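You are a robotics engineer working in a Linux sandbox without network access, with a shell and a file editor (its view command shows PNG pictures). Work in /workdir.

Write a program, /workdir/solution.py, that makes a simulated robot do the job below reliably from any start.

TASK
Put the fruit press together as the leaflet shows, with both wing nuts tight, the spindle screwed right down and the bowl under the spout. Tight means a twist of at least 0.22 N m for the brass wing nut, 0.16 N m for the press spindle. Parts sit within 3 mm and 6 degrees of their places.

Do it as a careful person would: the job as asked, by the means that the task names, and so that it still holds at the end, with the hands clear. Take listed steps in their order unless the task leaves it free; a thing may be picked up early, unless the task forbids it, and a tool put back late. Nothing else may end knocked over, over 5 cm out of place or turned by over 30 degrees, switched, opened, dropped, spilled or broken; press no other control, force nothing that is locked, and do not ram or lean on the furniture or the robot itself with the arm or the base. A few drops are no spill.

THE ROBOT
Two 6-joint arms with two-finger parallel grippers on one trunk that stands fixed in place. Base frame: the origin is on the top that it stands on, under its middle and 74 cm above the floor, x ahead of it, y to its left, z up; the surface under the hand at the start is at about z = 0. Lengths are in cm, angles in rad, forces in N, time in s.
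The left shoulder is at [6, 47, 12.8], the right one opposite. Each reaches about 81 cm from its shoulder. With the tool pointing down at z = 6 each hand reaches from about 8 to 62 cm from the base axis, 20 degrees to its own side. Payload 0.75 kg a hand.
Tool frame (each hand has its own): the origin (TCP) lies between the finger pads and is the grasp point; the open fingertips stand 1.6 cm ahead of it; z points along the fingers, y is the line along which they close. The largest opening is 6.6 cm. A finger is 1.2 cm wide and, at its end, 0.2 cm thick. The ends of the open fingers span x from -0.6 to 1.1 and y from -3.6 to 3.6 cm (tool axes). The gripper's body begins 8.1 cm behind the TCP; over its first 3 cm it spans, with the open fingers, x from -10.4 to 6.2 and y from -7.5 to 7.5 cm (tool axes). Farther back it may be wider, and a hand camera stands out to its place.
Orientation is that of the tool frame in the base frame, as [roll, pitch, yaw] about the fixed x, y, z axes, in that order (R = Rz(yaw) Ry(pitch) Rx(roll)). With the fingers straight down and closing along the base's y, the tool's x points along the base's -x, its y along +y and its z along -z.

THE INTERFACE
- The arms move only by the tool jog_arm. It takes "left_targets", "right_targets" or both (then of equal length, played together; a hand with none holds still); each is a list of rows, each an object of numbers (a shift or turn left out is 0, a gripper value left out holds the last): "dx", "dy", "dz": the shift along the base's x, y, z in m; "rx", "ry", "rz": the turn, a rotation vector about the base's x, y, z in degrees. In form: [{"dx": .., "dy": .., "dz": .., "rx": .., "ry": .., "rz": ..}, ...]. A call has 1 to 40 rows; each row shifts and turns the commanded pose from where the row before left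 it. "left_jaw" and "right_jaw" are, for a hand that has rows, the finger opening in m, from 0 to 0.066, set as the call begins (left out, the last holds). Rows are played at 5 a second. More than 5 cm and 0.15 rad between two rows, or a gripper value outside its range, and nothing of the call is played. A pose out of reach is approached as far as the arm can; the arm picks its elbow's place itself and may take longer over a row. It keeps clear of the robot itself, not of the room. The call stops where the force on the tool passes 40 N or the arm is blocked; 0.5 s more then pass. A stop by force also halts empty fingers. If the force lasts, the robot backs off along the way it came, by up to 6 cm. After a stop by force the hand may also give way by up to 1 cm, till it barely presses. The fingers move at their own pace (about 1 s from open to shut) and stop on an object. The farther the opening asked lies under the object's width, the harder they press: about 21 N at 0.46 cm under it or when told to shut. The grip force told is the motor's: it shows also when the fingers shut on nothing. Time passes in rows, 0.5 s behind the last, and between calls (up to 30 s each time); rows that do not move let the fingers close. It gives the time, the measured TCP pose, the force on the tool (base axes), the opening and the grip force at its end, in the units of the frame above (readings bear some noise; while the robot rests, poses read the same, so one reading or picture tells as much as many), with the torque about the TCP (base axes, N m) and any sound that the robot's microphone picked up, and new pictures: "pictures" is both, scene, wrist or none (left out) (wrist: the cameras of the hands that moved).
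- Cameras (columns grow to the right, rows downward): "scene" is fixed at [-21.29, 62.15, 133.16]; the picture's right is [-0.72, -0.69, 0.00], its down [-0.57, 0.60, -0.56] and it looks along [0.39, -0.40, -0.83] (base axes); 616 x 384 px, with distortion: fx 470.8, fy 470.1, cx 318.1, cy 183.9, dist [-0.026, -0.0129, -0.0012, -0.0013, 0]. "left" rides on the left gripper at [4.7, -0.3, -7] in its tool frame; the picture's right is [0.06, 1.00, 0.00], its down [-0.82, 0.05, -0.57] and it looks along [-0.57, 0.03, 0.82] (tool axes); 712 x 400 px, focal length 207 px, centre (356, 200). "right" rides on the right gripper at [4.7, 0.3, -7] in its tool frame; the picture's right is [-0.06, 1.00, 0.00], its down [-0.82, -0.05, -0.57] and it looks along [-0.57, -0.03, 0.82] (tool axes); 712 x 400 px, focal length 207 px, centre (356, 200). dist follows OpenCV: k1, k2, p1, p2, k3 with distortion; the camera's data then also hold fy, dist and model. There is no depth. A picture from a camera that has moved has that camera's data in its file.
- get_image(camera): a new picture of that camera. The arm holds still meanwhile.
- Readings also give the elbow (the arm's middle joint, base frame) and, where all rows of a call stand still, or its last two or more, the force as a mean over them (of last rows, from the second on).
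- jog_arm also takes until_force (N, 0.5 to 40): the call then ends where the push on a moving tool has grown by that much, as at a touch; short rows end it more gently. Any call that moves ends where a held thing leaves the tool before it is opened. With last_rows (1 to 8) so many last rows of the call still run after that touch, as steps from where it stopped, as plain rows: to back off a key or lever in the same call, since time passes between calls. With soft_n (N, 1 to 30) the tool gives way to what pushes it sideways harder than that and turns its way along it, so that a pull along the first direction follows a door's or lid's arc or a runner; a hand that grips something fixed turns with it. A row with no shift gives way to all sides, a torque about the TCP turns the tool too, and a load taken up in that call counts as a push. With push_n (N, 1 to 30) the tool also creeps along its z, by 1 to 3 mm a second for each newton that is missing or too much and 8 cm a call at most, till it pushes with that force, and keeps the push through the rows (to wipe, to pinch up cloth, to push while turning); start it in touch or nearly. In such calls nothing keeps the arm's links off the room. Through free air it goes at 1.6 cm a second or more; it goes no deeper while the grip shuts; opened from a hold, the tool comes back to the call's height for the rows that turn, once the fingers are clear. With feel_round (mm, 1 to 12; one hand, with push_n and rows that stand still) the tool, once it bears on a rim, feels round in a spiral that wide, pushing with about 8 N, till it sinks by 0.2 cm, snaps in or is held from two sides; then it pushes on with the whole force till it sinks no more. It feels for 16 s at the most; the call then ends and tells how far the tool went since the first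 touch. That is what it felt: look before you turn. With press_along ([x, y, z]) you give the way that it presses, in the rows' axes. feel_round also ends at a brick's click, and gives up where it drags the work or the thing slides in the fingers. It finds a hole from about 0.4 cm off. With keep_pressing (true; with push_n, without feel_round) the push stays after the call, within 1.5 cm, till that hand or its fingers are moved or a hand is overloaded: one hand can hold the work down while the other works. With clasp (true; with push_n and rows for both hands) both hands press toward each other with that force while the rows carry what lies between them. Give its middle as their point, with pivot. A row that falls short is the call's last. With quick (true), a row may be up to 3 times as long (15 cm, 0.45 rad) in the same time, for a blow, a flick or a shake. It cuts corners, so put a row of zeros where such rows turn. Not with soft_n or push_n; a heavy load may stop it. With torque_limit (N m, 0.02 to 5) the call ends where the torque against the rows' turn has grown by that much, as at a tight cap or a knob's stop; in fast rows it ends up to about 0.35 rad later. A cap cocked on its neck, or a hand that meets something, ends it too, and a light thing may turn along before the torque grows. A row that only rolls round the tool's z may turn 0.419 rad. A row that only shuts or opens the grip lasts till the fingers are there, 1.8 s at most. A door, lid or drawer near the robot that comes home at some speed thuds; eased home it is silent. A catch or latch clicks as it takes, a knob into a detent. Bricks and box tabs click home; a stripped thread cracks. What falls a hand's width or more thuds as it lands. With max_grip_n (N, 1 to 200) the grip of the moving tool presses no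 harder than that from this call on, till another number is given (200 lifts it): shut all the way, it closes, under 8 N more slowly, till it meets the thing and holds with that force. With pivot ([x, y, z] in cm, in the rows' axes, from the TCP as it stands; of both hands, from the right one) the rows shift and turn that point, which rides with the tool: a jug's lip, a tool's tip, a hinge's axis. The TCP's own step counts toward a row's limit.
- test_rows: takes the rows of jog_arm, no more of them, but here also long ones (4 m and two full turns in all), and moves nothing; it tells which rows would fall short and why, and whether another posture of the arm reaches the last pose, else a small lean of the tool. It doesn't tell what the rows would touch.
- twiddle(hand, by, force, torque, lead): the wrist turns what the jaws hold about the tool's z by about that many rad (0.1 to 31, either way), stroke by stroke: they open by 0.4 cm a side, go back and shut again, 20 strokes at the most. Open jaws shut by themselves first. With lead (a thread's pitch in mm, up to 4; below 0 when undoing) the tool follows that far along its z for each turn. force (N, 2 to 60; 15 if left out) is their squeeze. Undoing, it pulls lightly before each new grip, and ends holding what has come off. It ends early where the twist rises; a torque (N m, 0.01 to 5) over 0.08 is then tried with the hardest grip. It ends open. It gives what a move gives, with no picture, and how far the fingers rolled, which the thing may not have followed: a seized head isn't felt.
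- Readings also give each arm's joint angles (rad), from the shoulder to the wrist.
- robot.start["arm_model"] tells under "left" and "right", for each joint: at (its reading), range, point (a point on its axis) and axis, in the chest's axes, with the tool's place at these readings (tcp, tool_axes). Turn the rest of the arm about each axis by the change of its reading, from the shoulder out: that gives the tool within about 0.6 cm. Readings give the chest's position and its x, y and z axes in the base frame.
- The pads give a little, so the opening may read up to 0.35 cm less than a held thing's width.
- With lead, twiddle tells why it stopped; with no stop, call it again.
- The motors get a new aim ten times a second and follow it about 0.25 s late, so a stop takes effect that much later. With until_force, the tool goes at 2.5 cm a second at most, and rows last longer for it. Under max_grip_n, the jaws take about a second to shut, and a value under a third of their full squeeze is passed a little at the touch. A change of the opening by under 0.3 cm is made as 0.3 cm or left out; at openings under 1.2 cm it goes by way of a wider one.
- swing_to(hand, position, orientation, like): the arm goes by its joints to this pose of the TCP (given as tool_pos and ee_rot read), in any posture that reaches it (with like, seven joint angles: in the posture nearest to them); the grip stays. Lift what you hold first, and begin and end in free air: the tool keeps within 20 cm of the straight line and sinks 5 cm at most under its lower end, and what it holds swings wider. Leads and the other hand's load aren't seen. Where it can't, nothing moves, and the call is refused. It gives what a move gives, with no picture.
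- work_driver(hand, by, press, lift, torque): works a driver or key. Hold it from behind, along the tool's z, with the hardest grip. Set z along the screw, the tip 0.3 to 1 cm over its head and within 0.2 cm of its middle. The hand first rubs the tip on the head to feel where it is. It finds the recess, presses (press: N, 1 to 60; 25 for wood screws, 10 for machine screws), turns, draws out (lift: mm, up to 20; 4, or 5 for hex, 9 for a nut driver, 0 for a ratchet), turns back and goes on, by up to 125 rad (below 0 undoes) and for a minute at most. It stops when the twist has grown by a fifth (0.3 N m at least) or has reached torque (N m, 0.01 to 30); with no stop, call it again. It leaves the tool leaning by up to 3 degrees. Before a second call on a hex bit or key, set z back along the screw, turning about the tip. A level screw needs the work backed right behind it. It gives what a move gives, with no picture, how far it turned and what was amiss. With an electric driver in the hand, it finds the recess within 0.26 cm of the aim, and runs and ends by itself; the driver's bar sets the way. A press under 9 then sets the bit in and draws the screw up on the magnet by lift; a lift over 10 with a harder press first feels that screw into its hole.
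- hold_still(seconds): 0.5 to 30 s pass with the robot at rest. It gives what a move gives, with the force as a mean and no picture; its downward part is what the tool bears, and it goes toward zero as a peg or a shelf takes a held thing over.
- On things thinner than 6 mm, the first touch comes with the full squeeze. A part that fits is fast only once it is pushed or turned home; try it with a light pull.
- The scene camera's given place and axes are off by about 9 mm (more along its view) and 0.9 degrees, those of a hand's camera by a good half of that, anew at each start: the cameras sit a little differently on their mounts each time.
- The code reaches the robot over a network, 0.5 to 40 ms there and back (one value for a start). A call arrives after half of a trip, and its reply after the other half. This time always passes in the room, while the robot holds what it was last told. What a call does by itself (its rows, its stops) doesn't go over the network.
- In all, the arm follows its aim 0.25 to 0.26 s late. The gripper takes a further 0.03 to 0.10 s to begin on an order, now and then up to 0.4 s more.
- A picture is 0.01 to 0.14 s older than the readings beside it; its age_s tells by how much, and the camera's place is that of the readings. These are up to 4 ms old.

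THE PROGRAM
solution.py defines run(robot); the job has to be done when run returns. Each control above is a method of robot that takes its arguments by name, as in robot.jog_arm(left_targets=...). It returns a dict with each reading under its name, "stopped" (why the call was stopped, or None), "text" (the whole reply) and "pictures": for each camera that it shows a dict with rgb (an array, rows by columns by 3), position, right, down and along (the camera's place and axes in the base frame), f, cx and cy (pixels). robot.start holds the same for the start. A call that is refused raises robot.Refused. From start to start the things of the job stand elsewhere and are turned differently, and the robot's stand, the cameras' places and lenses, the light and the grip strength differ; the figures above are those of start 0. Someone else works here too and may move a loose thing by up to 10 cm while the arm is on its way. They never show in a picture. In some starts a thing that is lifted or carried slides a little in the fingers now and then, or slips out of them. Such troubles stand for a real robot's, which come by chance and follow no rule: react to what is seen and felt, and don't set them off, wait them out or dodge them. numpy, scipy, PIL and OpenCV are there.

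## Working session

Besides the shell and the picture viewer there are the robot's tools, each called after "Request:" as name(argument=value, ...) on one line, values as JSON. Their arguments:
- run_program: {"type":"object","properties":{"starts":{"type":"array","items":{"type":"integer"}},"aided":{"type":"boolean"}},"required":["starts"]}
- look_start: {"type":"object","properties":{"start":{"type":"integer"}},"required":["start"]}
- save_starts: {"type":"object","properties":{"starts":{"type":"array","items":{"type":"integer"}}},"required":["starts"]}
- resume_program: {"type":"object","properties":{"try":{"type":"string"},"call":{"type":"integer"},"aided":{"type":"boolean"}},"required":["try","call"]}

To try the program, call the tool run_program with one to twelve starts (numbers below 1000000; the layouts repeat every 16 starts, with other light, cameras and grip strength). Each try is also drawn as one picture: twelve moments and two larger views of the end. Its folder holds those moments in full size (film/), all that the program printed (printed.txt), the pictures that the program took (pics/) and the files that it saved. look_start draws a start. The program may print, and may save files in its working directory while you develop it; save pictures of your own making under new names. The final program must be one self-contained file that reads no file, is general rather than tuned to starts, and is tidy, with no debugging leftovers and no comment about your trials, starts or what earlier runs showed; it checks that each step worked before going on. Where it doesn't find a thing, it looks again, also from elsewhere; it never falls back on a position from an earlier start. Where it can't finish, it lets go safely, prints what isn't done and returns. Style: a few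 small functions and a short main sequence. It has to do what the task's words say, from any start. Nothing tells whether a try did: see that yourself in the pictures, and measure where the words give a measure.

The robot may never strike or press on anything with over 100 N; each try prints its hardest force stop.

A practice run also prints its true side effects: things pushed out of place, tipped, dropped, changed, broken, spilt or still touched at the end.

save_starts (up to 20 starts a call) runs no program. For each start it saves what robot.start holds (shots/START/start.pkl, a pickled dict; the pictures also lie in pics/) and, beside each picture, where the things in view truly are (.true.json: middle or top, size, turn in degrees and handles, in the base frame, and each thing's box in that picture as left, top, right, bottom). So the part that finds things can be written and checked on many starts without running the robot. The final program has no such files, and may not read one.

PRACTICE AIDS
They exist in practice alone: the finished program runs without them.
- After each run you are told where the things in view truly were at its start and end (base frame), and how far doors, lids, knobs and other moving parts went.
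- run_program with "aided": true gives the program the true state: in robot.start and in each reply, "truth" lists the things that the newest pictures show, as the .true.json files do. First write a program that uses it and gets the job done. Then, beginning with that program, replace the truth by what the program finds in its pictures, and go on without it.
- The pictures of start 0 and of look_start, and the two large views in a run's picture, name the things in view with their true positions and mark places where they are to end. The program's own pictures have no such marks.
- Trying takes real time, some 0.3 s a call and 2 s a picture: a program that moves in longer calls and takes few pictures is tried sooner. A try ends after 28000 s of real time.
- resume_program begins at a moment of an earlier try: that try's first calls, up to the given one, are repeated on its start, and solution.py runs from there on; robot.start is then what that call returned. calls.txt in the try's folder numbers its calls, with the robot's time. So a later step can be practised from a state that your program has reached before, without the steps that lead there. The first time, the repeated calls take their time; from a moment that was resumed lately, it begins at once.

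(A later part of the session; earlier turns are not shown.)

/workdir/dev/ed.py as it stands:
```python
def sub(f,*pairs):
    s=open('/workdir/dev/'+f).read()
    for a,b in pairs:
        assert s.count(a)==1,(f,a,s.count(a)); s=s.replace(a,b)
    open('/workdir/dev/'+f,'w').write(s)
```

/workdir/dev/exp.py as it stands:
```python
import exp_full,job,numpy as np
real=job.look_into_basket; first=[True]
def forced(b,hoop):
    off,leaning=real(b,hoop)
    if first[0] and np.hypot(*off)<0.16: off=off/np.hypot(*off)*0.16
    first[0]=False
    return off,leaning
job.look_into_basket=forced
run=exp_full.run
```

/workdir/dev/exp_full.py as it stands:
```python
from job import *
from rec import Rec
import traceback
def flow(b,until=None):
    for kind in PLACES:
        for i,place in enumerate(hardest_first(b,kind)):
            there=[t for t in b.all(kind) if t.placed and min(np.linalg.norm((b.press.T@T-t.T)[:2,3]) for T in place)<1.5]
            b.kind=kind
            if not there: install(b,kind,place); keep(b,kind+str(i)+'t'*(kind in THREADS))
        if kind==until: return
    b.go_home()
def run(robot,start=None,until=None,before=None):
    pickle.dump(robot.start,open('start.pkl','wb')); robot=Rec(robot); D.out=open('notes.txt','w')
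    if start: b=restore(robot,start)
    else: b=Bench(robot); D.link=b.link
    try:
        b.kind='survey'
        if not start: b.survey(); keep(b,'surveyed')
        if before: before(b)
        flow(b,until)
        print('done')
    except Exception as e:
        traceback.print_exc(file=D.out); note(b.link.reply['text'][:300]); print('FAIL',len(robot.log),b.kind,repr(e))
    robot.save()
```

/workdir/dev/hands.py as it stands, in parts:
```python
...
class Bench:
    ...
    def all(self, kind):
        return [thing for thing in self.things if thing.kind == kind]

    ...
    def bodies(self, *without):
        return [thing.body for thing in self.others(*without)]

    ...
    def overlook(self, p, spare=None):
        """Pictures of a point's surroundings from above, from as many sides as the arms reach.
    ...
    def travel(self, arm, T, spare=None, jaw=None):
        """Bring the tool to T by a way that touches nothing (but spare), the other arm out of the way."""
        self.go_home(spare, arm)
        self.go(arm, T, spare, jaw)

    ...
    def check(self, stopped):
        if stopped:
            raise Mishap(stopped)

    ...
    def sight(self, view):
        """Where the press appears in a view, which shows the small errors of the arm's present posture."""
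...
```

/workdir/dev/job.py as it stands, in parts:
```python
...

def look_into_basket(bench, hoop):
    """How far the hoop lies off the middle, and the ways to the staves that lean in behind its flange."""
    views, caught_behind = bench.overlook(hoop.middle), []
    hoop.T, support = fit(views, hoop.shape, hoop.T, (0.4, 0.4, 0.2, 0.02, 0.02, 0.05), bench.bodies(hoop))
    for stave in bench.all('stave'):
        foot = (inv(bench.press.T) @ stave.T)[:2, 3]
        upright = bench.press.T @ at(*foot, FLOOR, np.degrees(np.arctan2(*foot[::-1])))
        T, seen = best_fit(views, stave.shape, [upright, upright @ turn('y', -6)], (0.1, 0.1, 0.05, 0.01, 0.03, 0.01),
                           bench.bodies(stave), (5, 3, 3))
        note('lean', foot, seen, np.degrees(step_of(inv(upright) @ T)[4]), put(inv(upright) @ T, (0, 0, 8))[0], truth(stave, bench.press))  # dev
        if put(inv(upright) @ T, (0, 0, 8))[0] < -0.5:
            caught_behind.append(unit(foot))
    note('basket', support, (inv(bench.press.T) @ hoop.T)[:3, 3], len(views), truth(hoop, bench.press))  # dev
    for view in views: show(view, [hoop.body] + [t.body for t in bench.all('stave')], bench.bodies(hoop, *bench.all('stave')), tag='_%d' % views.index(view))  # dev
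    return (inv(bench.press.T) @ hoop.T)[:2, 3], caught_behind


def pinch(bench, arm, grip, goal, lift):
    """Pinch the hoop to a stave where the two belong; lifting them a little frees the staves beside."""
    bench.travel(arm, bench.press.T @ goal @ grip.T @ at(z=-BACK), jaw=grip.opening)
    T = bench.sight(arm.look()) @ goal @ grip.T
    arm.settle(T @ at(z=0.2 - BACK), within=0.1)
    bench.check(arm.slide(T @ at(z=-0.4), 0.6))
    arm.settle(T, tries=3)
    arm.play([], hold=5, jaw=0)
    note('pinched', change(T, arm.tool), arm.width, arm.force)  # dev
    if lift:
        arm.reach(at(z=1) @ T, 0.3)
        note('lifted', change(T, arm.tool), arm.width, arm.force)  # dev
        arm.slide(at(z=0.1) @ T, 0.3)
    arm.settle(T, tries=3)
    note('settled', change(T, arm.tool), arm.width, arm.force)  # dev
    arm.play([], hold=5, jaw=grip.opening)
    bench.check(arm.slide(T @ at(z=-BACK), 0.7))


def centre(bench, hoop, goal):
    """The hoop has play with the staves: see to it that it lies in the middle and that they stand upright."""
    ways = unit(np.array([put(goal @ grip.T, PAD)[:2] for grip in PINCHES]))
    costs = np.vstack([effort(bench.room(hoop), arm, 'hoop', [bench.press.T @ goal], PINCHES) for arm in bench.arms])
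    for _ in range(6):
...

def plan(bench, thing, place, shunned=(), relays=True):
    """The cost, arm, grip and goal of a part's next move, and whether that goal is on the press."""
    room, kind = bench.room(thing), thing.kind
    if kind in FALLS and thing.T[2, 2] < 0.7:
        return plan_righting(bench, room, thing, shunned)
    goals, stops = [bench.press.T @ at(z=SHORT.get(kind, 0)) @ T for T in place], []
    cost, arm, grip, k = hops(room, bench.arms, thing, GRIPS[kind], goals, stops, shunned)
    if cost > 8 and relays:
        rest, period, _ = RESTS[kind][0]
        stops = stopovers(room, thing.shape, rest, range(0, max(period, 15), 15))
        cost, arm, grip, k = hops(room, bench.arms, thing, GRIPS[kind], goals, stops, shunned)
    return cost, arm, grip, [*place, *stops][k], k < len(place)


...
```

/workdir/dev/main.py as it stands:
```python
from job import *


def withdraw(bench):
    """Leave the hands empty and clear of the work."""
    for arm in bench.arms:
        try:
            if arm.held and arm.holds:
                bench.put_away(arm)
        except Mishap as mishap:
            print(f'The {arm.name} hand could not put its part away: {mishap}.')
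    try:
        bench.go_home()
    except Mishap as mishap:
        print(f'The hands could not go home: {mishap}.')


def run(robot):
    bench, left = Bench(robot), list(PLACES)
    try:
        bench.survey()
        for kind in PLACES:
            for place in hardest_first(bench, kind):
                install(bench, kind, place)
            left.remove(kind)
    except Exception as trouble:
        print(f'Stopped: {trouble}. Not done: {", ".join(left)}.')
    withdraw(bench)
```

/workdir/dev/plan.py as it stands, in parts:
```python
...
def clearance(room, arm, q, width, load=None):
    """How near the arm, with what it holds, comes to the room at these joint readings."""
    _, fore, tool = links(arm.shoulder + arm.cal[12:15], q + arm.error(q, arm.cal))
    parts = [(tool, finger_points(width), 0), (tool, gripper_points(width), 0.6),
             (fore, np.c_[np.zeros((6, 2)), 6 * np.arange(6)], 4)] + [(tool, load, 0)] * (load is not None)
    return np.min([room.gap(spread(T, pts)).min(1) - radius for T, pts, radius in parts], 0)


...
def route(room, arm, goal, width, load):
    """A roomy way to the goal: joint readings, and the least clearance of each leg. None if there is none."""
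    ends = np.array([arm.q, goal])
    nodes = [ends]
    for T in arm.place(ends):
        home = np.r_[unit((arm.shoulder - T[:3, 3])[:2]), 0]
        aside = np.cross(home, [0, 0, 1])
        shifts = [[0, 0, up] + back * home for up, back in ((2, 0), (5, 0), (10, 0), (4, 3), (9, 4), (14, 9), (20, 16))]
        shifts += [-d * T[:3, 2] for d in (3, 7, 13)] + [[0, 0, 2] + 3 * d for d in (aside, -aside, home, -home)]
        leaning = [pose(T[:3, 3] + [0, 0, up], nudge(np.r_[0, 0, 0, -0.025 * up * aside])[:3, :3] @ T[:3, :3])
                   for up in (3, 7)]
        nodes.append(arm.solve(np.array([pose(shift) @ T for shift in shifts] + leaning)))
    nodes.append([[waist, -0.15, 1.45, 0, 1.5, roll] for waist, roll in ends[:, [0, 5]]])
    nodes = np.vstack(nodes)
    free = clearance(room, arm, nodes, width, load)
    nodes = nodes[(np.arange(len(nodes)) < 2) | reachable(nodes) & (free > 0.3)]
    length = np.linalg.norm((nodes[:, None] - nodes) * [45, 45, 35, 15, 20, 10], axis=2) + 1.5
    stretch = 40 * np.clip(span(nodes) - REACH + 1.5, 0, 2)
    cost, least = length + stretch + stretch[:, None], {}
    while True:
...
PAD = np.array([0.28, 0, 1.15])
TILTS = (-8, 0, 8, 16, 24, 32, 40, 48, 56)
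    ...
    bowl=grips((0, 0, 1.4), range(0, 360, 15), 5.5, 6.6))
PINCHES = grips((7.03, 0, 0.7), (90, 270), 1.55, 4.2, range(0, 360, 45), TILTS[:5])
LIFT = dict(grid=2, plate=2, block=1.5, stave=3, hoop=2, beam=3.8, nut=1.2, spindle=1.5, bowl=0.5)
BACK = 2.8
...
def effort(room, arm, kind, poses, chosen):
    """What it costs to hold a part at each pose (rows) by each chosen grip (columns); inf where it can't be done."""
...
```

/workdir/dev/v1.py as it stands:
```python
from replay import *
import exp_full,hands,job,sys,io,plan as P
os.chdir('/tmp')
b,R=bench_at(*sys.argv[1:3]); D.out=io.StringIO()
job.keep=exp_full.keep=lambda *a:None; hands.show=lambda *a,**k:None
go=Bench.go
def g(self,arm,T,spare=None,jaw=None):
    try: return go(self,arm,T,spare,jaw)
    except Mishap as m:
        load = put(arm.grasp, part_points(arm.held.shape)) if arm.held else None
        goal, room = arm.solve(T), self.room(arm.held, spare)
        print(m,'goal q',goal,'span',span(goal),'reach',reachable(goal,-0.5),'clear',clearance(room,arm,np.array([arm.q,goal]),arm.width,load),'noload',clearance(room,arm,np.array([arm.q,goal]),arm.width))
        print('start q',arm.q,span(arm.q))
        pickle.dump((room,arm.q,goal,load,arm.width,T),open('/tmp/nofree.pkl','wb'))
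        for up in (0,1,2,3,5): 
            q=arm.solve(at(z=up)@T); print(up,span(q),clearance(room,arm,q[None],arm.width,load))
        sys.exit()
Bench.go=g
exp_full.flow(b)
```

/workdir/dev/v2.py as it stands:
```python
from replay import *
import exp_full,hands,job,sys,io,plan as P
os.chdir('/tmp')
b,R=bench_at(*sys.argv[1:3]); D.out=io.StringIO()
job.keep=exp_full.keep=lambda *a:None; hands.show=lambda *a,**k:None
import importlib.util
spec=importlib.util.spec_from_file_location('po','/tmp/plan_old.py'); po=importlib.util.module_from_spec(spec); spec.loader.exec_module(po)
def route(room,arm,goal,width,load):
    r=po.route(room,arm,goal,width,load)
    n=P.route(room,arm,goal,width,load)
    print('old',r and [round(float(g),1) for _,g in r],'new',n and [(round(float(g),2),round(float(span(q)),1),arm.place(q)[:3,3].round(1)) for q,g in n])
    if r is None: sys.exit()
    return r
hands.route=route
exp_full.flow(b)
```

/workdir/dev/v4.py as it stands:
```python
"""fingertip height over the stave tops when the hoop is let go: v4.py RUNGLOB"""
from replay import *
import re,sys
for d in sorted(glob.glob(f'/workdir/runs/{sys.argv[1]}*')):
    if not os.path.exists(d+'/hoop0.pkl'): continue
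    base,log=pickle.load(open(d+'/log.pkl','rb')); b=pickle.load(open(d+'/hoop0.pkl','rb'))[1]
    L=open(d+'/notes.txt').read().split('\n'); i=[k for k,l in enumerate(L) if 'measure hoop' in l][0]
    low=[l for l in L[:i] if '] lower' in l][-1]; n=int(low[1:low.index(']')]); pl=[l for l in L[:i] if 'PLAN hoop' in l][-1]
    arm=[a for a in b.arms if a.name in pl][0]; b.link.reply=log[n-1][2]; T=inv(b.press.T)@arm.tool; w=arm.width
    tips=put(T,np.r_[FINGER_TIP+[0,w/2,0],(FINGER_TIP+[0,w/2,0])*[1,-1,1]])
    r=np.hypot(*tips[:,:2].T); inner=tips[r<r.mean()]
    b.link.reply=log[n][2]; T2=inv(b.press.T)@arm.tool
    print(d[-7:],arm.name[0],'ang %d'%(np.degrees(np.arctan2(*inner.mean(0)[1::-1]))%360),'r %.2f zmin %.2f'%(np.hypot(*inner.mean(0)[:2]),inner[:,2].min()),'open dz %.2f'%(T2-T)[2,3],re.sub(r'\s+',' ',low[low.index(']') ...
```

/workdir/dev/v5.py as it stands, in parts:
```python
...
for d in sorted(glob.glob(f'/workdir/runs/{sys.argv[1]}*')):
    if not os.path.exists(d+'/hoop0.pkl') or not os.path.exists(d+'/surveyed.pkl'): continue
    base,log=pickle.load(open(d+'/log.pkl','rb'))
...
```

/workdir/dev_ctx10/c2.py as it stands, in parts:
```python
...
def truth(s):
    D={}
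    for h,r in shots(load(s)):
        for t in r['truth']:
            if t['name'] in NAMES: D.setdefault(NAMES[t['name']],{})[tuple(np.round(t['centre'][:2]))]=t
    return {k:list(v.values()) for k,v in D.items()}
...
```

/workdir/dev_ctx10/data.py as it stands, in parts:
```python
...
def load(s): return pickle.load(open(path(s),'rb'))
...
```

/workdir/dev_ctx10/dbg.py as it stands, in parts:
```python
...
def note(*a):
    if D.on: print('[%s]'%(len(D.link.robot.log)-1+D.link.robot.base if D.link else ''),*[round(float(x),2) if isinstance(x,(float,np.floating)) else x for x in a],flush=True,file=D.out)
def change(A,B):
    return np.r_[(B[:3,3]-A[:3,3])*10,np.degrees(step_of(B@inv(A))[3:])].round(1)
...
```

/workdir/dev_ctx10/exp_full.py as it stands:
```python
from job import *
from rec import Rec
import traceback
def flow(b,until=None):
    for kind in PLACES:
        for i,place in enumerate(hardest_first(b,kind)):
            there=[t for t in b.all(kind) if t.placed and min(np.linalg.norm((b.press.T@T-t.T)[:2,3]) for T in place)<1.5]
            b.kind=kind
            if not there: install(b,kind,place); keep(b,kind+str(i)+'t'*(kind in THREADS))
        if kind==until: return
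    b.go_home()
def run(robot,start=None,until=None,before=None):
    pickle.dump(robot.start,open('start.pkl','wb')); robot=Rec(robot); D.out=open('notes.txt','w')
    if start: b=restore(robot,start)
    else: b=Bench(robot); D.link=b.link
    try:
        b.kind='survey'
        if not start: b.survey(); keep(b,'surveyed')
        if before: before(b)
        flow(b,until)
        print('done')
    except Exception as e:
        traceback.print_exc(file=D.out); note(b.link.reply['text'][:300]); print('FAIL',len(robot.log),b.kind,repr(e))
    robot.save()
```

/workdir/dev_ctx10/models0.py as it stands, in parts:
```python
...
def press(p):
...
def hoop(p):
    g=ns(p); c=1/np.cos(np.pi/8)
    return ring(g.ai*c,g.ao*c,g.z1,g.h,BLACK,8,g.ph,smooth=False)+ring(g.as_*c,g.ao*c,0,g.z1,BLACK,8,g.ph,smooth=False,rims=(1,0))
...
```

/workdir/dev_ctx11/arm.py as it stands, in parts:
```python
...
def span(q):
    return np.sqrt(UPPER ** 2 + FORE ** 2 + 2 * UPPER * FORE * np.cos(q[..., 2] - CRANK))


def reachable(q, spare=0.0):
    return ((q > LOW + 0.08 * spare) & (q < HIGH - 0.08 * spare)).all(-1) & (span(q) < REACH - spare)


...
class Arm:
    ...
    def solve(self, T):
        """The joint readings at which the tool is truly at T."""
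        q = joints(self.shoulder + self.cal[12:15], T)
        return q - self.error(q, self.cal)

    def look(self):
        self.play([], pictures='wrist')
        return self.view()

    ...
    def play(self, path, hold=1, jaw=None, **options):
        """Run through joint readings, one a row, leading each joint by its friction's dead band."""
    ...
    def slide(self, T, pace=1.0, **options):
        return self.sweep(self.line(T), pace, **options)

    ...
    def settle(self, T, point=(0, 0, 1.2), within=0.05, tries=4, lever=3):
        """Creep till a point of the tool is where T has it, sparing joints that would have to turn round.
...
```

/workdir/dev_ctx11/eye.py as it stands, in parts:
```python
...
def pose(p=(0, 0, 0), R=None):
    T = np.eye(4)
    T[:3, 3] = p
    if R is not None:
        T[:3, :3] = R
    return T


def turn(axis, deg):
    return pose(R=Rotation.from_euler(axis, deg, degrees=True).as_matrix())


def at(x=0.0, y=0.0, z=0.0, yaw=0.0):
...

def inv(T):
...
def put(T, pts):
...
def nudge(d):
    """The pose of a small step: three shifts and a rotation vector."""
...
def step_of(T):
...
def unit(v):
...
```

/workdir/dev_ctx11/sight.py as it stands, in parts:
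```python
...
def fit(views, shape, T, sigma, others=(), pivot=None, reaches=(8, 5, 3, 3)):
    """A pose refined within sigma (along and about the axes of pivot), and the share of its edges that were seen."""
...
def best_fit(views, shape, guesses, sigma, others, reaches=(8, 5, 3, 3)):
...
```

```bash
cd /workdir/dev; cat > v6.py <<'EOF'
"""hoop and leaning staves in a range of calls: v6.py RUN A B cx cy"""
import sys,pickle,numpy as np
base,log=pickle.load(open(f'/workdir/runs/{sys.argv[1]}/log.pkl','rb')); c0=np.array(list(map(float,sys.argv[4:6])))
last=None
for n in range(int(sys.argv[2]),int(sys.argv[3])+1):
    c,kw,r=log[n-1-base]; out=[]
    for t in r.get('truth') or []:
        o=np.array(t['centre'][:2])-c0
        if 'stave' in t['name'] and np.hypot(*o)<7.6 and (t['tilt']>=2 or t['centre'][2]>10.45): out.append('%d:t%d z%.1f r%.2f'%(np.degrees(np.arctan2(o[1],o[0]))%360//45,t['tilt'],t['centre'][2],np.hypot(*o)))
        if 'hoop' in t['name']: out.append('H%.0f,%.0f f%.1f-%.1f t%d'%(*o*10,*t['foot_top_z'],t['tilt']))
    s=' '.join(out)
    if s!=last: print(n,{k:v for k,v in kw.items() if 'jaw' in k},s)
    last=s
EOF
python v6.py 046_start83 386 446 41 10; echo; python v6.py 047_start98 430 520 36 5; grep "lean" /workdir/runs/047_start98/notes.txt | tail -8 | cut -c1-100; python v5.py 047 all | cut -c1-100; python v4.py 047 | cut -c1-60
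```

```text
386 {} 1:t6 z10.4 r6.46 H0,-1 f13.0-14.7 t0
391 {'left_jaw': 0.0} 1:t6 z10.4 r6.46 H0,0 f13.0-14.7 t0
392 {} 1:t6 z10.4 r6.46 2:t0 z10.7 r6.85 H-1,-1 f12.9-15.1 t1
393 {} 1:t6 z10.4 r6.46 2:t0 z10.6 r6.85 H-1,-1 f12.9-15.0 t1
394 {} 1:t6 z10.4 r6.46 2:t0 z10.5 r6.85 H0,-1 f13.0-14.8 t0
395 {} 1:t6 z10.4 r6.46 H0,-1 f13.0-14.8 t0
396 {} 1:t6 z10.4 r6.46 H0,-1 f13.0-14.7 t0
397 {'left_jaw': 0.042} 1:t6 z10.4 r6.50 H0,-1 f13.0-14.7 t0
416 {'left_jaw': 0.0} 1:t6 z10.4 r6.50 H-2,0 f13.0-14.7 t0
417 {} 0:t2 z11.3 r6.78 1:t6 z10.4 r6.50 H-2,-2 f13.3-15.7 t2
418 {} 0:t2 z10.9 r6.78 1:t6 z10.4 r6.50 H-2,-3 f12.9-15.4 t2
419 {} 0:t2 z10.8 r6.78 1:t6 z10.4 r6.50 H-2,-3 f13.0-15.2 t2
420 {} 0:t2 z10.6 r6.78 1:t6 z10.4 r6.50 H-1,-2 f13.0-15.1 t1
421 {} 1:t6 z10.4 r6.50 H-1,-2 f13.0-14.9 t1
422 {'left_jaw': 0.042} 1:t6 z10.4 r6.46 H-1,-2 f13.0-14.8 t0
441 {'left_jaw': 0.0} 1:t5 z10.4 r6.59 H0,-1 f13.0-14.8 t0
442 {} 2:t0 z10.6 r6.85 H-1,-1 f12.9-15.0 t1
443 {} 2:t0 z10.5 r6.85 H0,-1 f13.0-14.8 t0
444 {'left_jaw': 0.042} H0,-1 f13.0-14.7 t0

430 {} H-1,1 f14.1-16.2 t1
431 {} H0,-1 f14.6-16.8 t1
432 {} H-1,0 f14.7-16.7 t1
433 {} H2,-1 f14.5-16.9 t2
434 {} H-2,0 f13.8-15.7 t1
435 {'left_jaw': 0.0182} 7:t4 z10.4 r6.50 H-2,0 f13.0-14.8 t0
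456 {'left_jaw': 0.0} 7:t3 z10.4 r6.63 H-1,0 f13.0-14.8 t0
457 {} 0:t1 z11.0 r6.76 H-2,0 f13.1-15.4 t2
458 {} 0:t2 z11.9 r6.85 H-2,0 f13.9-16.3 t2
459 {} 0:t3 z11.8 r6.91 H-2,-1 f13.7-16.1 t3
460 {} 0:t3 z11.8 r6.87 H-1,-2 f13.7-16.1 t3
461 {'left_jaw': 0.042} 0:t12 z11.6 r6.24 7:t6 z10.4 r6.50 1:t6 z10.4 r6.50 4:t6 z10.4 r7.17 H-11,-5 f12.9-16.0 t5
462 {} 0:t7 z10.7 r6.37 7:t6 z10.4 r6.50 1:t6 z10.4 r6.50 H-9,-4 f12.7-15.1 t2
479 {'right_jaw': 0.0} 0:t6 z10.6 r6.46 7:t6 z10.4 r6.50 1:t6 z10.4 r6.50 5:t2 z10.4 r6.59 H-8,-1 f12.8-15.0 t2
480 {} 0:t6 z10.4 r6.46 7:t6 z10.4 r6.50 6:t1 z11.7 r6.78 1:t6 z10.4 r6.50 5:t2 z10.4 r6.59 H-9,-2 f13.6-16.3 t3
481 {} 0:t6 z10.4 r6.46 7:t6 z10.4 r6.50 1:t6 z10.4 r6.50 5:t2 z10.4 r6.59 H-8,-1 f12.8-15.0 t2
482 {} 0:t6 z10.4 r6.46 7:t6 z10.4 r6.50 1:t6 z10.4 r6.50 5:t2 z10.4 r6.59 H-7,-2 f12.9-15.0 t1
483 {'right_jaw': 0.042} 0:t6 z10.4 r6.46 7:t6 z10.4 r6.50 1:t6 z10.4 r6.50 5:t2 z10.4 r6.59 H-7,-2 f12.9-14.8 t1
504 {'left_jaw': 0.0} 3:t3 z10.4 r6.59 5:t5 z10.4 r6.50 4:t4 z10.4 r6.63 H-2,0 f13.0-14.8 t0
505 {} 3:t4 z10.4 r6.59 0:t0 z11.5 r6.82 H-1,0 f13.1-15.8 t4
506 {} 3:t4 z10.4 r6.59 0:t1 z10.5 r6.78 H-2,0 f13.0-14.9 t1
507 {} 3:t4 z10.4 r6.59 H-1,0 f13.0-14.8 t0
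510 {'left_jaw': 0.042} 3:t4 z10.4 r6.59 H-1,0 f13.0-14.7 t0
[520] lean [-6.29 -2.61] 0.61 -0.58 -0.04 T [-6.2 -2.6 10.4] y-157 t1 f6.4
[520] lean [ 6.29 -2.61] 0.62 -1.84 -0.13 T [ 6.3 -2.6 10.4] y158 t1 f6.4
[520] lean [-2.61 -6.29] 0.58 -0.34 -0.02 T [-2.6 -6.3 10.4] y-112 t0 f6.4
[520] lean [6.29 2.61] 0.65 -1.31 -0.05 T [ 6.3  2.6 10.4] y-158 t0 f6.4
[520] lean [2.61 6.29] 0.49 -0.43 0.03 T [ 2.7  6.3 10.4] y-112 t0 f6.4
[520] lean [-2.61  6.29] 0.56 -0.13 -0.03 T [-2.5  6.3 10.4] y-68 t0 f6.4
[520] lean [ 2.61 -6.29] 0.61 -0.53 -0.06 T [ 2.7 -6.3 10.4] y113 t0 f6.4
[520] lean [-6.29  2.61] 0.63 -3.99 -0.48 T [-6.1  2.5 10.4] y158 t4 f6.4
47_start100 H1,-1 f13.7 t0  ->  3:t3 H1,-1 f13.0 t0  =>  H1,-1 f13.0 t0
47_start101 H-2,-1 f13.5 t1  ->  H-2,0 f13.0 t0  =>  H0,1 f13.0 t0
47_start102 H0,1 f13.6 t1  ->  H0,1 f13.0 t0  =>  H0,0 f13.0 t0
47_start103 H-1,0 f13.9 t1  ->  0:t5 H-1,0 f13.0 t0  =>  H0,1 f13.0 t0
047_start92 H-1,0 f13.9 t0  ->  H-1,0 f13.0 t0  =>  H1,1 f13.0 t0
047_start93 H0,0 f13.8 t1  ->  H0,0 f13.0 t0  =>  H-1,-1 f13.0 t0
047_start94 H0,1 f13.6 t1  ->  H0,1 f13.0 t0  =>  H0,0 f13.0 t0
047_start95 H0,-1 f13.6 t1  ->  H0,-1 f13.0 t0  =>  H0,-1 f13.0 t0
047_start96 H1,-3 f13.7 t1  ->  H1,-3 f13.0 t0  =>  H-1,-1 f13.0 t0
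047_start97 H0,-1 f13.7 t1  ->  H0,-1 f13.0 t0  =>  H0,0 f13.0 t0
047_start98 H-2,0 f13.8 t1  ->  7:t4 H-2,0 f13.0 t0  =>  3:t4 H-1,0 f13.0 t0
047_start99 H0,0 f13.9 t0  ->  H-1,0 f13.0 t0  =>  H1,1 f13.0 t0
tart100 l ang 157 r 6.69 zmin 14.65 open dz -0.00  [ 0.3 -0.
tart101 l ang 157 r 6.77 zmin 15.08 open dz 0.01  [-1.4 0.1 
tart102 l ang 67 r 6.80 zmin 14.73 open dz -0.02  [ 0.4 1. 8
tart103 l ang 68 r 6.60 zmin 15.08 open dz 0.01  [-1. -0.5 1
start92 l ang 158 r 6.79 zmin 14.87 open dz 0.61  [-1.1 -0.1
start93 l ang 22 r 6.65 zmin 14.96 open dz 0.02  [ 0.1 -0.2 
start94 l ang 67 r 6.78 zmin 15.05 open dz -0.01  [ 0.2 1.3 
start95 l ang 69 r 6.70 zmin 15.03 open dz -0.02  [ 0.1 -0.3
start96 r ang 293 r 6.95 zmin 15.21 open dz 0.01  [ 1. -2.7 
start97 l ang 67 r 6.67 zmin 14.74 open dz 0.02  [ 0.1 -0.4 
start98 l ang 22 r 6.42 zmin 15.27 open dz 0.02  [-2.3 0. 9.
start99 l ang 111 r 6.73 zmin 14.90 open dz -0.02  [-0.3 -0.
```

```bash
cd /workdir/dev; cat > v7.py <<'EOF'
import glob,re,sys,numpy as np
R=[]
for d in sorted(sum((glob.glob(f'/workdir/runs/{r}_*') for r in sys.argv[1:]),[])):
    for l in open(d+'/notes.txt'):
        if '] lean' in l and ' T ' in l:
            n=[float(x) for x in re.findall(r'-?\d+\.?\d*',l)]; foot=np.array(n[1:3]); c=np.array(n[6:8])
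            if np.linalg.norm(c-foot)<1: R.append((n[5],n[4],n[10],np.hypot(*c)-6.8,n[3],d[-8:],n[0]))
R.sort()
for r in R[:22]: print('top %.2f lean %.1f | true tilt %d mid %.2f | support %.2f %s %d'%r)
A=np.array([r[:4] for r in R if r[2]<=1]); print(len(A),'upright: top min/max/std',A[:,0].min(),A[:,0].max(),A[:,0].std())
print([ '%.2f/t%d'%(r[0],r[2]) for r in R if r[2]>=2 and r[0]>-0.38])
EOF
python v7.py 046 047
```

```text
top -0.92 lean -7.2 | true tilt 7 mid -0.43 | support 0.62 _start98 471
top -0.78 lean -6.1 | true tilt 6 mid -0.34 | support 0.60 _start98 494
top -0.76 lean -6.0 | true tilt 6 mid -0.30 | support 0.63 _start98 494
top -0.75 lean -5.7 | true tilt 6 mid -0.30 | support 0.64 _start98 471
top -0.70 lean -5.7 | true tilt 6 mid -0.30 | support 0.53 _start98 494
top -0.69 lean -5.7 | true tilt 6 mid -0.30 | support 0.53 _start83 407
top -0.69 lean -5.6 | true tilt 6 mid -0.34 | support 0.53 _start83 383
top -0.66 lean -5.7 | true tilt 6 mid -0.34 | support 0.54 _start83 432
top -0.60 lean -5.2 | true tilt 4 mid -0.30 | support 0.63 _start98 446
top -0.55 lean -4.0 | true tilt 5 mid -0.30 | support 0.65 start103 402
top -0.48 lean -4.0 | true tilt 4 mid -0.21 | support 0.63 _start98 520
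top -0.39 lean -3.0 | true tilt 3 mid -0.21 | support 0.61 start100 438
top -0.26 lean -1.3 | true tilt 2 mid -0.21 | support 0.61 _start98 494
top -0.22 lean -3.3 | true tilt 0 mid -0.08 | support 0.63 start101 437
top -0.21 lean -4.1 | true tilt 0 mid -0.02 | support 0.59 _start99 417
top -0.19 lean -4.0 | true tilt 0 mid -0.02 | support 0.58 _start99 437
top -0.19 lean -3.9 | true tilt 0 mid 0.02 | support 0.59 _start83 432
top -0.18 lean -2.3 | true tilt 0 mid -0.08 | support 0.61 start100 438
top -0.18 lean -1.4 | true tilt 0 mid -0.08 | support 0.64 _start95 396
top -0.18 lean -1.2 | true tilt 0 mid 0.02 | support 0.67 start102 382
top -0.18 lean -0.3 | true tilt 1 mid -0.11 | support 0.62 _start83 432
top -0.17 lean -1.9 | true tilt 1 mid 0.02 | support 0.64 start101 437
242 upright: top min/max/std -0.22 0.26 0.07254260222347973
['-0.26/t2', '0.01/t6']
```

```bash
cd /workdir/dev; awk -F'[][]' '$2>=418 && $2<=562' /workdir/runs/047_start95/notes.txt | grep -v "\] press\|travel" | cut -c1-150 | awk 'NR<=22 || NR%6==0' | head -44
```

```text
[419] lean [-6.29  2.61] 0.61 -0.0 -0.0 T [-6.2  2.6 10.4] y158 t0 f6.4
[419] lean [2.61 6.29] 0.53 -0.25 -0.05 T [ 2.7  6.2 10.4] y-112 t0 f6.4
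[419] lean [-6.29 -2.61] 0.6 -0.02 -0.02 T [-6.2 -2.6 10.4] y-157 t0 f6.4
[419] lean [6.29 2.61] 0.62 -1.34 -0.11 T [ 6.2  2.6 10.4] y-157 t0 f6.4
[419] lean [-2.61  6.29] 0.51 -0.23 -0.07 T [-2.6  6.2 10.4] y-68 t0 f6.4
[419] lean [-2.61 -6.29] 0.59 -0.28 0.01 T [-2.6 -6.3 10.4] y-112 t0 f6.4
[419] lean [ 6.29 -2.61] 0.6 -0.54 -0.05 T [ 6.3 -2.6 10.4] y158 t0 f6.4
[419] lean [ 2.61 -6.29] 0.6 -0.24 -0.04 T [ 2.6 -6.3 10.4] y114 t0 f6.4
[419] basket 0.6 [-0.03 -0.12 12.95] 4 T [ 0.  -0.1 13.9] y158 t0 f13.0
[419] KEPT hoop0
[419] PLAN beam 5.3 right 3 tilt 32 [ 0.    0.   16.51] up1.0 True
[421] spot beam 0.6 [-0.9 -0.1  2.3 -0.  -0.1 -0.1]
[423] spot beam 0.61 [ 0.2  0.   2.  -0.  -0.3  0.1]
[426] at grasp [-0.7  0.3 -0.1 -0.  -0.2  0.1] [ 0.  -0.5  1. ]
[428] width 2.98
[430] held [0.51 0.48 0.27 0.41] [-0.5 -0.  -0.1 -0.  -0.1  0.2] hang -1.1 t1
[432] held [0.51 0.48 0.48 0.41] [ 0.   0.   0.1  0.   0.1 -0. ] hang -1.2 t1
[435] hover [ 0.4  1.  -1.3 -0.2  0.2  0. ] T [ 0.2  0.2 20.9] y-89 t0 f19.7
[436] held [0.47 0.45 0.45 0.38] [ 0.   0.1 -0.   0.   0.1  0.1] hang -1.1 t0
[440] hover [-0.5 -0.7  0.4  0.   0.4  0.2] T [ 0.1  0.1 20.7] y-89 t1 f19.5
[441] lower 2.25 [ 0.8 -0.5 29.   0.7 -0.3 -0.1] [3.9 5.4 2.1] T [ 0.2  0.1 20.4] y-90 t0 f19.2
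[442] held [0.47 0.43 0.44 0.37] [ 0.1 -0.  -0.1  0.   1.   0.1] hang -1.1 t0
[446] hover [-0.7 -0.8 -3.4 -0.3  0.5  0.2] T [ 0.1  0.1 20.6] y-89 t1 f19.5
[457] hover [-1.7  1.  -0.9 -0.1  0.8  0. ] T [ 0.   0.4 20.9] y-89 t1 f19.8
[468] hover [-0.3 -0.8 -3.7 -0.   0.6  0.1] T [ 0.1  0.  20.6] y-89 t1 f19.5
[477] held [0.43 0.4  0.23 0.33] [ 0.  -0.  -0.2 -0.2  1.5 -0.2] hang -1.1 t5
[486] hover [-0.4 -0.4  0.6 -0.4 -0.7  0.3] T [ 0.   0.2 21.1] y-89 t1 f19.9
[498] hover [ 0.2 -0.5 -1.4  0.2  0.2  0.3] T [ 0.3  0.2 20.8] y-89 t0 f19.6
[509] hover [-0.1 -0.1 -2.3 -0.1 -0.  -0.2] T [ 0.1  0.4 20.8] y-90 t0 f19.6
[516] hover [ 0.1 -1.5 -1.9  0.1  0.2  0. ] T [ 0.1 -0.2 20.8] y-89 t0 f19.6
[525] held [ 0.41  0.38  0.37  0.32  0.14  0.32  0.21  0.2   0.32  0.23  0.15 -0.1   0.19] [-0.1  0.  -0.   0.1  0.9  0.2] hang -0.9 t3
[533] hover [-0.4  0.2 -0.2 -0.1 -0.3  0. ] T [ 0.   0.3 21. ] y-89 t0 f19.8
[540] held [0.56 0.5  0.13 0.47] [ 0.  -0.1 -0.6  0.4  0.6 -0.7] hang -0.8 t3
[547] hover [-5.7  6.8 -2.9  0.1 -0.1  0.6] T [-0.2 -0.1 20.7] y-91 t2 f19.1
[555] hover [ 0.4 -0.1  0.9  0.3 -0.1  0.2] T [ 0.4  0.2 20.8] y-91 t2 f19.3
```

```bash
cd /workdir/dev; python v1.py 047_start92 stave6 2>&1 | tail -8
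```

```text
no free way goal q [-1.15  0.76  0.7   0.43  1.32 -0.77] span 58.698267742100356 reach True clear [1.78 0.45] noload [3.05 1.85]
start q [-0.59 -0.14  2.23  0.6   0.69 -1.02] 31.80102197321712
0 58.698267742100356 [0.45]
1 59.06597216204634 [0.45]
2 59.44800544276197 [0.45]
3 59.8439801059584 [0.45]
5 60.585309528318845 [0.45]
```

```bash
cd /workdir/dev; cat > v8.py <<'EOF'
from replay import *
room,q,goal,load,w,T=pickle.load(open('/tmp/nofree.pkl','rb'))
b=pickle.load(open('/workdir/runs/047_start92/stave6.pkl','rb'))[1]; arm=b.arms[0]
home = np.r_[unit((arm.shoulder - T[:3, 3])[:2]), 0]; aside = np.cross(home, [0, 0, 1])
for up in (3,5,7,9):
  for k in (0.012,0.018,0.025,0.035):
    for back in (0,-0.1,0.1):
      N=pose(T[:3, 3] + [0, 0, up]+back*up*home, nudge(np.r_[0, 0, 0, -k * up * aside])[:3, :3] @ T[:3, :3]); qn=arm.solve(N)
      g=clearance(room,arm,np.linspace(goal,qn,14),w,load)
      if reachable(qn): print(up,k,back,'span %.1f'%span(qn),'min %.2f end %.2f'%(g.min(),g[-1]))
EOF
python v8.py
```

```text
3 0.012 0 span 59.2 min 0.45 end 0.45
3 0.012 -0.1 span 59.4 min 0.25 end 0.25
3 0.012 0.1 span 58.9 min 0.45 end 0.45
3 0.018 0 span 58.8 min 0.45 end 0.45
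3 0.018 -0.1 span 59.1 min 0.25 end 0.45
3 0.018 0.1 span 58.6 min 0.45 end 0.45
3 0.025 0 span 58.4 min 0.25 end 0.25
3 0.025 -0.1 span 58.7 min 0.25 end 0.25
3 0.025 0.1 span 58.2 min 0.45 end 0.45
3 0.035 0 span 57.9 min 0.25 end 0.45
3 0.035 -0.1 span 58.2 min 0.25 end 0.25
3 0.035 0.1 span 57.6 min 0.25 end 0.25
5 0.012 0 span 59.6 min 0.45 end 0.45
5 0.012 0.1 span 59.1 min 0.45 end 0.45
5 0.018 0 span 59.0 min 0.25 end 0.45
5 0.018 -0.1 span 59.4 min 0.25 end 0.45
5 0.018 0.1 span 58.5 min 0.45 end 0.45
5 0.025 0 span 58.3 min 0.25 end 0.51
5 0.025 -0.1 span 58.8 min 0.25 end 0.51
5 0.025 0.1 span 57.9 min 0.45 end 0.51
5 0.035 0 span 57.4 min 0.25 end 0.65
5 0.035 -0.1 span 57.9 min 0.25 end 0.65
5 0.035 0.1 span 57.0 min 0.25 end 0.65
7 0.012 0.1 span 59.4 min 0.45 end 2.11
7 0.018 0 span 59.2 min 0.25 end 1.85
7 0.018 0.1 span 58.6 min 0.45 end 2.06
7 0.025 0 span 58.3 min 0.25 end 1.85
7 0.025 -0.1 span 58.9 min 0.25 end 1.25
7 0.025 0.1 span 57.7 min 0.25 end 2.03
7 0.035 0 span 57.0 min 0.25 end 1.25
7 0.035 -0.1 span 57.6 min 0.25 end 0.85
7 0.035 0.1 span 56.4 min 0.25 end 1.85
9 0.012 0.1 span 59.7 min 0.45 end 2.65
9 0.018 0 span 59.5 min 0.25 end 1.85
9 0.018 0.1 span 58.7 min 0.45 end 2.65
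9 0.025 0 span 58.3 min 0.25 end 1.85
9 0.025 -0.1 span 59.1 min 0.25 end 1.25
9 0.025 0.1 span 57.5 min 0.25 end 2.65
9 0.035 0 span 56.6 min 0.05 end 1.25
9 0.035 -0.1 span 57.4 min 0.05 end 1.25
9 0.035 0.1 span 55.9 min 0.05 end 1.85
```

```bash
cd /workdir/dev; python - <<'EOF'
from ed import sub
sub('plan.py',("""        leaning = [pose(T[:3, 3] + [0, 0, up], nudge(np.r_[0, 0, 0, -0.025 * up * aside])[:3, :3] @ T[:3, :3])
                   for up in (3, 7)]
""","""        leaning = [nudge(np.r_[T[:3, 3] + up * (0.1 * home + [0, 0, 1]), -0.018 * up * aside]) @ pose(R=T[:3, :3])
                   for up in (3, 8)]
"""),("range(0, 360, 45), TILTS[:5])","range(0, 360, 45), TILTS[:7])"))
s=open('job.py').read()
a=s.index('def look_into_basket('); b=s.index('def plan(')
new='''def look_into_basket(bench, hoop):
    """How far the hoop lies off the middle, and the way to the stave that leans in most, if any does."""
    views, leaning = bench.overlook(hoop.middle), {}
    hoop.T, _ = fit(views, hoop.shape, hoop.T, (0.4, 0.4, 0.2, 0.02, 0.02, 0.05), bench.bodies(hoop))
    for stave in bench.all('stave'):
        foot = (inv(bench.press.T) @ stave.T)[:2, 3]
        upright = bench.press.T @ at(*foot, FLOOR, np.degrees(np.arctan2(*foot[::-1])))
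        T, seen = best_fit(views, stave.shape, [upright @ turn('y', -lean) for lean in (0, 3.5, 6.5)],
                           (0.1, 0.1, 0.05, 0.01, 0.03, 0.01), bench.bodies(stave), (5, 3, 3))
        note('lean', foot, seen, np.degrees(step_of(inv(upright) @ T)[4]), put(inv(upright) @ T, (0, 0, 8))[0], truth(stave, bench.press))  # dev
        leaning[put(inv(upright) @ T, (0, 0, 8))[0]] = unit(foot)
    note('basket', 0.5, (inv(bench.press.T) @ hoop.T)[:3, 3], len(views), truth(hoop, bench.press))  # dev
    return (inv(bench.press.T) @ hoop.T)[:2, 3], leaning[min(leaning)] if min(leaning) < -0.42 else None


def pinch(bench, arm, grip, goal):
    """Pinch the hoop to a stave, which brings both to where they belong."""
    bench.travel(arm, bench.press.T @ goal @ grip.T @ at(z=-BACK), jaw=grip.opening)
    T = bench.sight(arm.look()) @ goal @ grip.T
    arm.settle(T @ at(z=0.2 - BACK), within=0.1)
    bench.check(arm.slide(T @ at(z=-0.4), 0.6))
    arm.settle(T, tries=3)
    arm.play([], hold=5, jaw=0)
    note('pinched', change(T, arm.tool), arm.width, arm.force)  # dev
    arm.play([], hold=5, jaw=grip.opening)
    bench.check(arm.slide(T @ at(z=-BACK), 0.7))


def centre(bench, hoop, goal):
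    """The hoop has play and drags the staves along: see to it that it lies in the middle and that they stand upright."""
    ways = unit(np.array([put(goal @ grip.T, PAD)[:2] for grip in PINCHES]))
    costs = np.vstack([effort(bench.room(hoop), arm, 'hoop', [bench.press.T @ goal], PINCHES) for arm in bench.arms])
    costs += [grip.cost for grip in PINCHES]
    for _ in range(8):
        off, leaning = look_into_basket(bench, hoop)
        if np.hypot(*off) < 0.18 and leaning is None:
            return
        aptness = abs(ways @ unit(off)) if leaning is None else 2 * ways @ leaning
        i, j = np.unravel_index((costs - 20 * aptness).argmin(), costs.shape)
        note('CENTRE', off, leaning, bench.arms[i].name, ways[j], costs[i, j])  # dev
        pinch(bench, bench.arms[i], PINCHES[j], goal)
        costs[i, ways @ ways[j] > 0.9] += 2
    print('The hoop and the staves may not stand quite true.')


'''
open('job.py','w').write(s[:a]+new+s[b:])
EOF
sed -n 33,36p eye.py
for c in "047_start92 stave6" "044_start76 stave6" "044_start74 stave5"; do python v2.py $c | tail -1 | cut -c1-200; done
cat > v9.py <<'EOF'
from replay import *
for d in sorted(glob.glob('/workdir/runs/04[57]_*'),key=lambda d:int(d.split('start')[1])%16)[::1]:
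    b=pickle.load(open(d+'/hoop0.pkl','rb'))[1]; hoop=b.all('hoop')[0]; goal=PLACES['hoop'][0][0]
    ways = unit(np.array([put(goal @ grip.T, PAD)[:2] for grip in PINCHES])); k=(np.degrees(np.arctan2(ways[:,1],ways[:,0]))%360//45).astype(int)
    costs = np.vstack([effort(b.room(hoop), arm, 'hoop', [b.press.T @ goal], PINCHES) for arm in b.arms])+[g.cost for g in PINCHES]
    print(int(d.split('start')[1])%16,np.array([costs[:,k==i].min() for i in range(8)]).round(1))
EOF
python v9.py | awk '!s[$1]++'
```

```text
def nudge(d):
    """The pose of a small step: three shifts and a rotation vector."""
    return pose(d[:3], Rotation.from_rotvec(d[3:]).as_matrix())

old None new [(1.78, 49.1, array([36.6, 25.6, 33. ])), (2.65, 58.6, array([37.7, -5.9, 25.2])), (0.45, 58.7, array([38.2, -6.6, 17.2]))]
old None new [(1.72, 56.9, array([29.9,  7.1, 37.2])), (2.65, 58.9, array([37.7, -6. , 25.2])), (0.28, 58.9, array([38.1, -6.6, 17.2]))]
old None new [(1.25, 53.8, array([40.6, 15.9, 19.3])), (2.94, 53.2, array([38.2, 18. , 20.3])), (2.65, 56.4, array([26.6,  2.7, 37.4])), (2.65, 58.9, array([ 33. , -11.1,  25.4])), (0.25, 59.1, array(
0 [1.4 2.6 0.1 0.  0.  0.  0.  0. ]
1 [0.3 0.  0.  0.  0.  0.  0.  0.3]
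2 [0.  0.  0.  0.  0.  0.2 0.2 0.7]
3 [0.  0.  0.  0.  0.  0.1 2.9 1.5]
4 [0.6 0.3 0.  0.  0.  0.  0.5 0.8]
5 [0.8 0.6 0.  0.  0.  0.  0.4 0.7]
6 [0.1 0.  0.  0.  0.  0.1 inf 1.8]
7 [0.  0.  0.  0.  0.  0.1 3.  1.6]
8 [1.6 inf 0.1 0.  0.  0.  0.  0. ]
9 [0.6 0.2 0.  0.  0.  0.  0.3 0.6]
10 [1.  0.2 0.2 0.  0.  0.  0.  0. ]
11 [0.  0.  0.  0.  0.  0.2 0.7 0.7]
12 [1.  0.8 0.1 0.1 0.  0.  0.3 0.6]
13 [0.  0.  0.  0.  0.  0.  0.1 0.2]
14 [0.  0.  0.  0.  0.  0.1 3.1 1.6]
15 [0.2 0.  0.  0.  0.  0.3 1.1 0.9]
```

```bash
cd /workdir/dev; echo "from exp_full import run" > exp.py; cp arm.py eye.py parts.py sight.py plan.py hands.py job.py main.py head.txt build.py ../dev_ctx11/; python build.py /tmp/built.py; wc -l /tmp/built.py; grep -n "note(\|show(\|keep(\|truth\|# dev\|open(" /tmp/built.py; python -m pyflakes /tmp/built.py 2>&1 | head; awk 'length>120{print FILENAME": "FNR}' /tmp/built.py; grep -n "^def \|^class \|^# ---" /tmp/built.py | awk -F'[ (:]' '{printf "%s ", ($2=="#")? "\n##" : $3}'; echo; cat sight.py | sed -n 1,148p
```

```text
1847 lines; long: 1
1846 /tmp/built.py
python3.13: No module named pyflakes
/tmp/built.py: 1663

## pose turn at inv put nudge step_of unit yaw_of 
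## ngon solid box rod ring Shape 
## chance_table View sample outline find_edges match agreement adjust 
## press_solids bore both seats fingers part_points Thing 
## spin aimed links joints span reachable Mishap Gone Link Arm 
## Chart on_table finger_terms fit_mount find_press calibrate fit best_fit evidence believed nearest propped find table_extent find_leaflet 
## Room lattice finger_points gripper_points spread clearance cramp route 
## grips tipped fall rolled effort stopovers hops prod shoves 
## Bench 
## caught seat seat_beam nearest_seat sits look_into_basket pinch centre plan plan_righting move install hardest_first fork unhook stroke screw withdraw run 
import itertools
from arm import *
from scipy.optimize import least_squares, linprog
from scipy.spatial import Delaunay
from dbg import *  # dev

# ---------------------------------------------------------------- finding things


class Chart:
    """What views show of level planes over a window of the table, as seen from above."""

    def __init__(self, views, xs, ys, cell=0.3, known=(), level=0.0):
        self.views, self.cell, self.layers = views, cell, {}
        self.masked = [view.without(known, level + 0.3) for view in views]
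        self.xy = np.moveaxis(np.mgrid[xs[0]:xs[1]:cell, ys[0]:ys[1]:cell], 0, -1)

    def layer(self, z):
        """The mean and the highest chances of each stuff at height z, and how well it was seen."""
        if z not in self.layers:
            pts = np.dstack([self.xy, np.full(self.xy.shape[:2], z)]).reshape(-1, 3)
            (total, top), seen = np.zeros((2, len(pts), 9), np.float32), np.zeros(len(pts))
            for view in self.masked:
                uv, far = view.pixels(pts), np.linalg.norm(pts - view.T[:3, 3], axis=1)
                k = np.nonzero(view.shows(uv) & (far < 2.6 * (view.T[2, 3] - z)))[0]
                chance, weight = view.chance(uv[k]), (view.T[2, 3] - z) ** 2 * (6 / far[k]) ** 4
                total[k] += chance * weight[:, None]
                top[k], seen[k] = np.maximum(top[k], chance), seen[k] + weight
            mean = (total + 0.003) / (seen[:, None] + 0.01)
            self.layers[z] = [a.reshape(*self.xy.shape[:2], -1).astype(np.float32) for a in (mean, top, seen)]
        return self.layers[z]

    def stencil(self, shape, rest):
        """The heights and stuffs of a thing's upper faces, and a margin round it."""
        n = int((np.linalg.norm(put(rest, shape.corners)[:, :2], axis=1).max() + 2) / self.cell)
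        xy = np.mgrid[-n:n + 1, -n:n + 1].reshape(2, -1).T * self.cell
        eye, rays = np.array([0, 0, 800.0]), unit(np.c_[xy, np.full(len(xy), -800)])
        far, stuff = shape.cast(put(inv(rest), eye), rays @ rest[:3, :3])
        z, stuff = np.rint(800 + far * rays[:, 2] - 0.3).reshape(2 * n + 1, -1) + 0.3, stuff.reshape(2 * n + 1, -1)
        gap = cv2.distanceTransform((stuff == ANY).astype(np.uint8), cv2.DIST_L2, 3) * self.cell
        patches = [(h, s, (z == h) & (stuff == s)) for h, s in set(zip(z[stuff > 0], stuff[stuff > 0]))]
        return patches, (gap > 0.4) & (gap < 1.6)

    def search(self, shape, rest, yaws, count=3, around=(GREEN,), ground=0.0):
        """The likeliest poses of a thing that lies as in rest, with their scores."""
        patches, margin = self.stencil(shape, rest)
        shares = np.sqrt([p[2].sum() for p in patches])
        free = self.layer(ground)[1][..., around].max(-1)
        best, heading = np.zeros(free.shape), np.zeros(free.shape)
        for yaw in yaws:
            M = cv2.getRotationMatrix2D((len(margin) // 2,) * 2, yaw, 1)

            def cover(image, patch):
                patch = cv2.warpAffine(patch.astype(np.float32), M, margin.shape)
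                return cv2.filter2D(image, -1, patch / patch.sum(), borderType=cv2.BORDER_CONSTANT)

            own = sum(share * np.sqrt(abs(cover(self.layer(z)[0][..., stuff], patch)))
                      for share, (z, stuff, patch) in zip(shares / shares.sum(), patches))
            score = own ** 2 * (0.15 + 0.85 * cover(free, margin) ** 2)
            heading, best = np.where(score > best, yaw, heading), np.maximum(score, best)
        found = []
        for _ in range(count):
            i = np.unravel_index(best.argmax(), best.shape)
            found.append((best[i], at(*self.xy[i], 0, heading[i]) @ rest))
            best[np.linalg.norm(self.xy - self.xy[i], axis=2) < 3] = 0
        return found


def on_table(T, x):
    """T shifted over the table and turned about its upright."""
    return pose(T[:3, 3] + [x[0], x[1], 0], spin(2, x[2])[:3, :3] @ T[:3, :3])


def finger_terms(views, cals):
    terms = []
    for view in views:
        if not hasattr(view, 'bare'):
            view.bare, view.fingers = copy.copy(view), fingers(view.width)
            view.bare.blind = np.zeros_like(view.blind)
        terms.append((view.bare, view.arm.mount @ nudge(cals[view.arm][6:12]), view.fingers, np.eye(4), ()))
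    return terms


def fit_mount(arm, views):
    """Find how the camera sits on the gripper from the outlines of the fingers, starting from many guesses."""
    def attempt(shift, views, reaches):
        x, tally = adjust(lambda x: finger_terms(views, {arm: np.r_[np.zeros(6), x]}), shift, CAL_SIGMA[6:12], reaches)
        return x, tally[:, 1].sum() / tally[:, 0].sum() - 0.001 * ((x / CAL_SIGMA[6:12]) ** 2).sum()

    guesses = [np.r_[s, 0, 0, 0] * CAL_SIGMA[6:12] for s in itertools.product((-3, -1.5, 0, 1.5, 3), repeat=3)]
    x, _ = max((attempt(guess, views[:2], (12, 8, 5, 3)) for guess in guesses), key=lambda found: found[1])
    arm.cal[6:12] = attempt(x, views, (6, 4, 3))[0]
    for view in views:
        arm.mask(view)


def find_press(arms, views):
    """The rough pose of the press, and the arms' joint offsets that make all views agree on it."""
    marks = np.array([[0, 0, 7], [MAT, 0, BOARD], [-5, POST, BOARD], [-5, -POST, BOARD]])
    sights = []
    for view in views:
        chart = Chart([view], (5, 80), (-50, 50), 0.6)
        score, T = chart.search(SHAPES['press'], np.eye(4), range(-60, 61, 5), 1, (GREEN, RED))[0]
        uv = view.pixels(put(T, marks))
        if view.shows(uv[:2]).all() and view.chance(uv[:2], [RED, WOOD]).min() > 0.3:
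            sights.append((view, uv, T, score))
    if any(sum(s[0].arm is arm for s in sights) < 1 for arm in arms):
        return None
    start = np.median([[*T[:2, 3], np.radians(yaw_of(T))] for _, _, T, _ in sights], 0)

    def misses(x):
        out = [(x[3:] / np.tile(CAL_SIGMA[:6], 2))]
        for view, uv, _, score in sights:
            k = 3 + 6 * arms.index(view.arm)
            view.T = view.arm.camera(view.q, np.r_[x[k:k + 6], view.arm.cal[6:]])
            out.append((view.pixels(put(on_table(np.eye(4), x), marks)) - uv).ravel() / 6)
        return np.concatenate(out)

    x = least_squares(misses, np.r_[start, np.zeros(12)], loss='soft_l1', x_scale='jac').x
    for k, arm in enumerate(arms):
        arm.cal[:6] = x[3 + 6 * k:9 + 6 * k]
    return on_table(np.eye(4), x)


def calibrate(arms, views, things, reaches):
    """Fit the arms' errors and the places of things to all views at once."""
    n = len(CAL_SIGMA)
    pairs = [(view, k) for view in views for k, thing in enumerate(things)
             if np.linalg.norm(thing.T[:3, 3] - view.T[:3, 3]) < 55]
    hands = [view for arm in arms for view in [v for v in views if v.arm is arm][:4]]

    def terms(x):
        cals = {arm: x[k * n:(k + 1) * n] for k, arm in enumerate(arms)}
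        bodies = [(thing.shape, on_table(thing.T, d)) for thing, d in zip(things, x[2 * n:].reshape(-1, 3))]
        cameras = {view: view.arm.camera(view.q, cals[view.arm]) for view in views}
        return [(view, cameras[view], *bodies[k], [TABLE, *bodies[:k], *bodies[k + 1:]])
                for view, k in pairs] + finger_terms(hands, cals)

    x = np.concatenate([arm.cal for arm in arms] + [np.zeros(3 * len(things))])
    x, tally = adjust(terms, x, np.r_[CAL_SIGMA, CAL_SIGMA, np.tile([3, 3, 0.2], len(things))], reaches)
    for k, arm in enumerate(arms):
        arm.cal = x[k * n:(k + 1) * n]
    for view in views:
        view.arm.mask(view)
    for thing, d in zip(things, x[2 * n:].reshape(-1, 3)):
        thing.T = on_table(thing.T, d)
    return tally[:len(pairs), 1].sum() / tally[:len(pairs), 0].sum()
```

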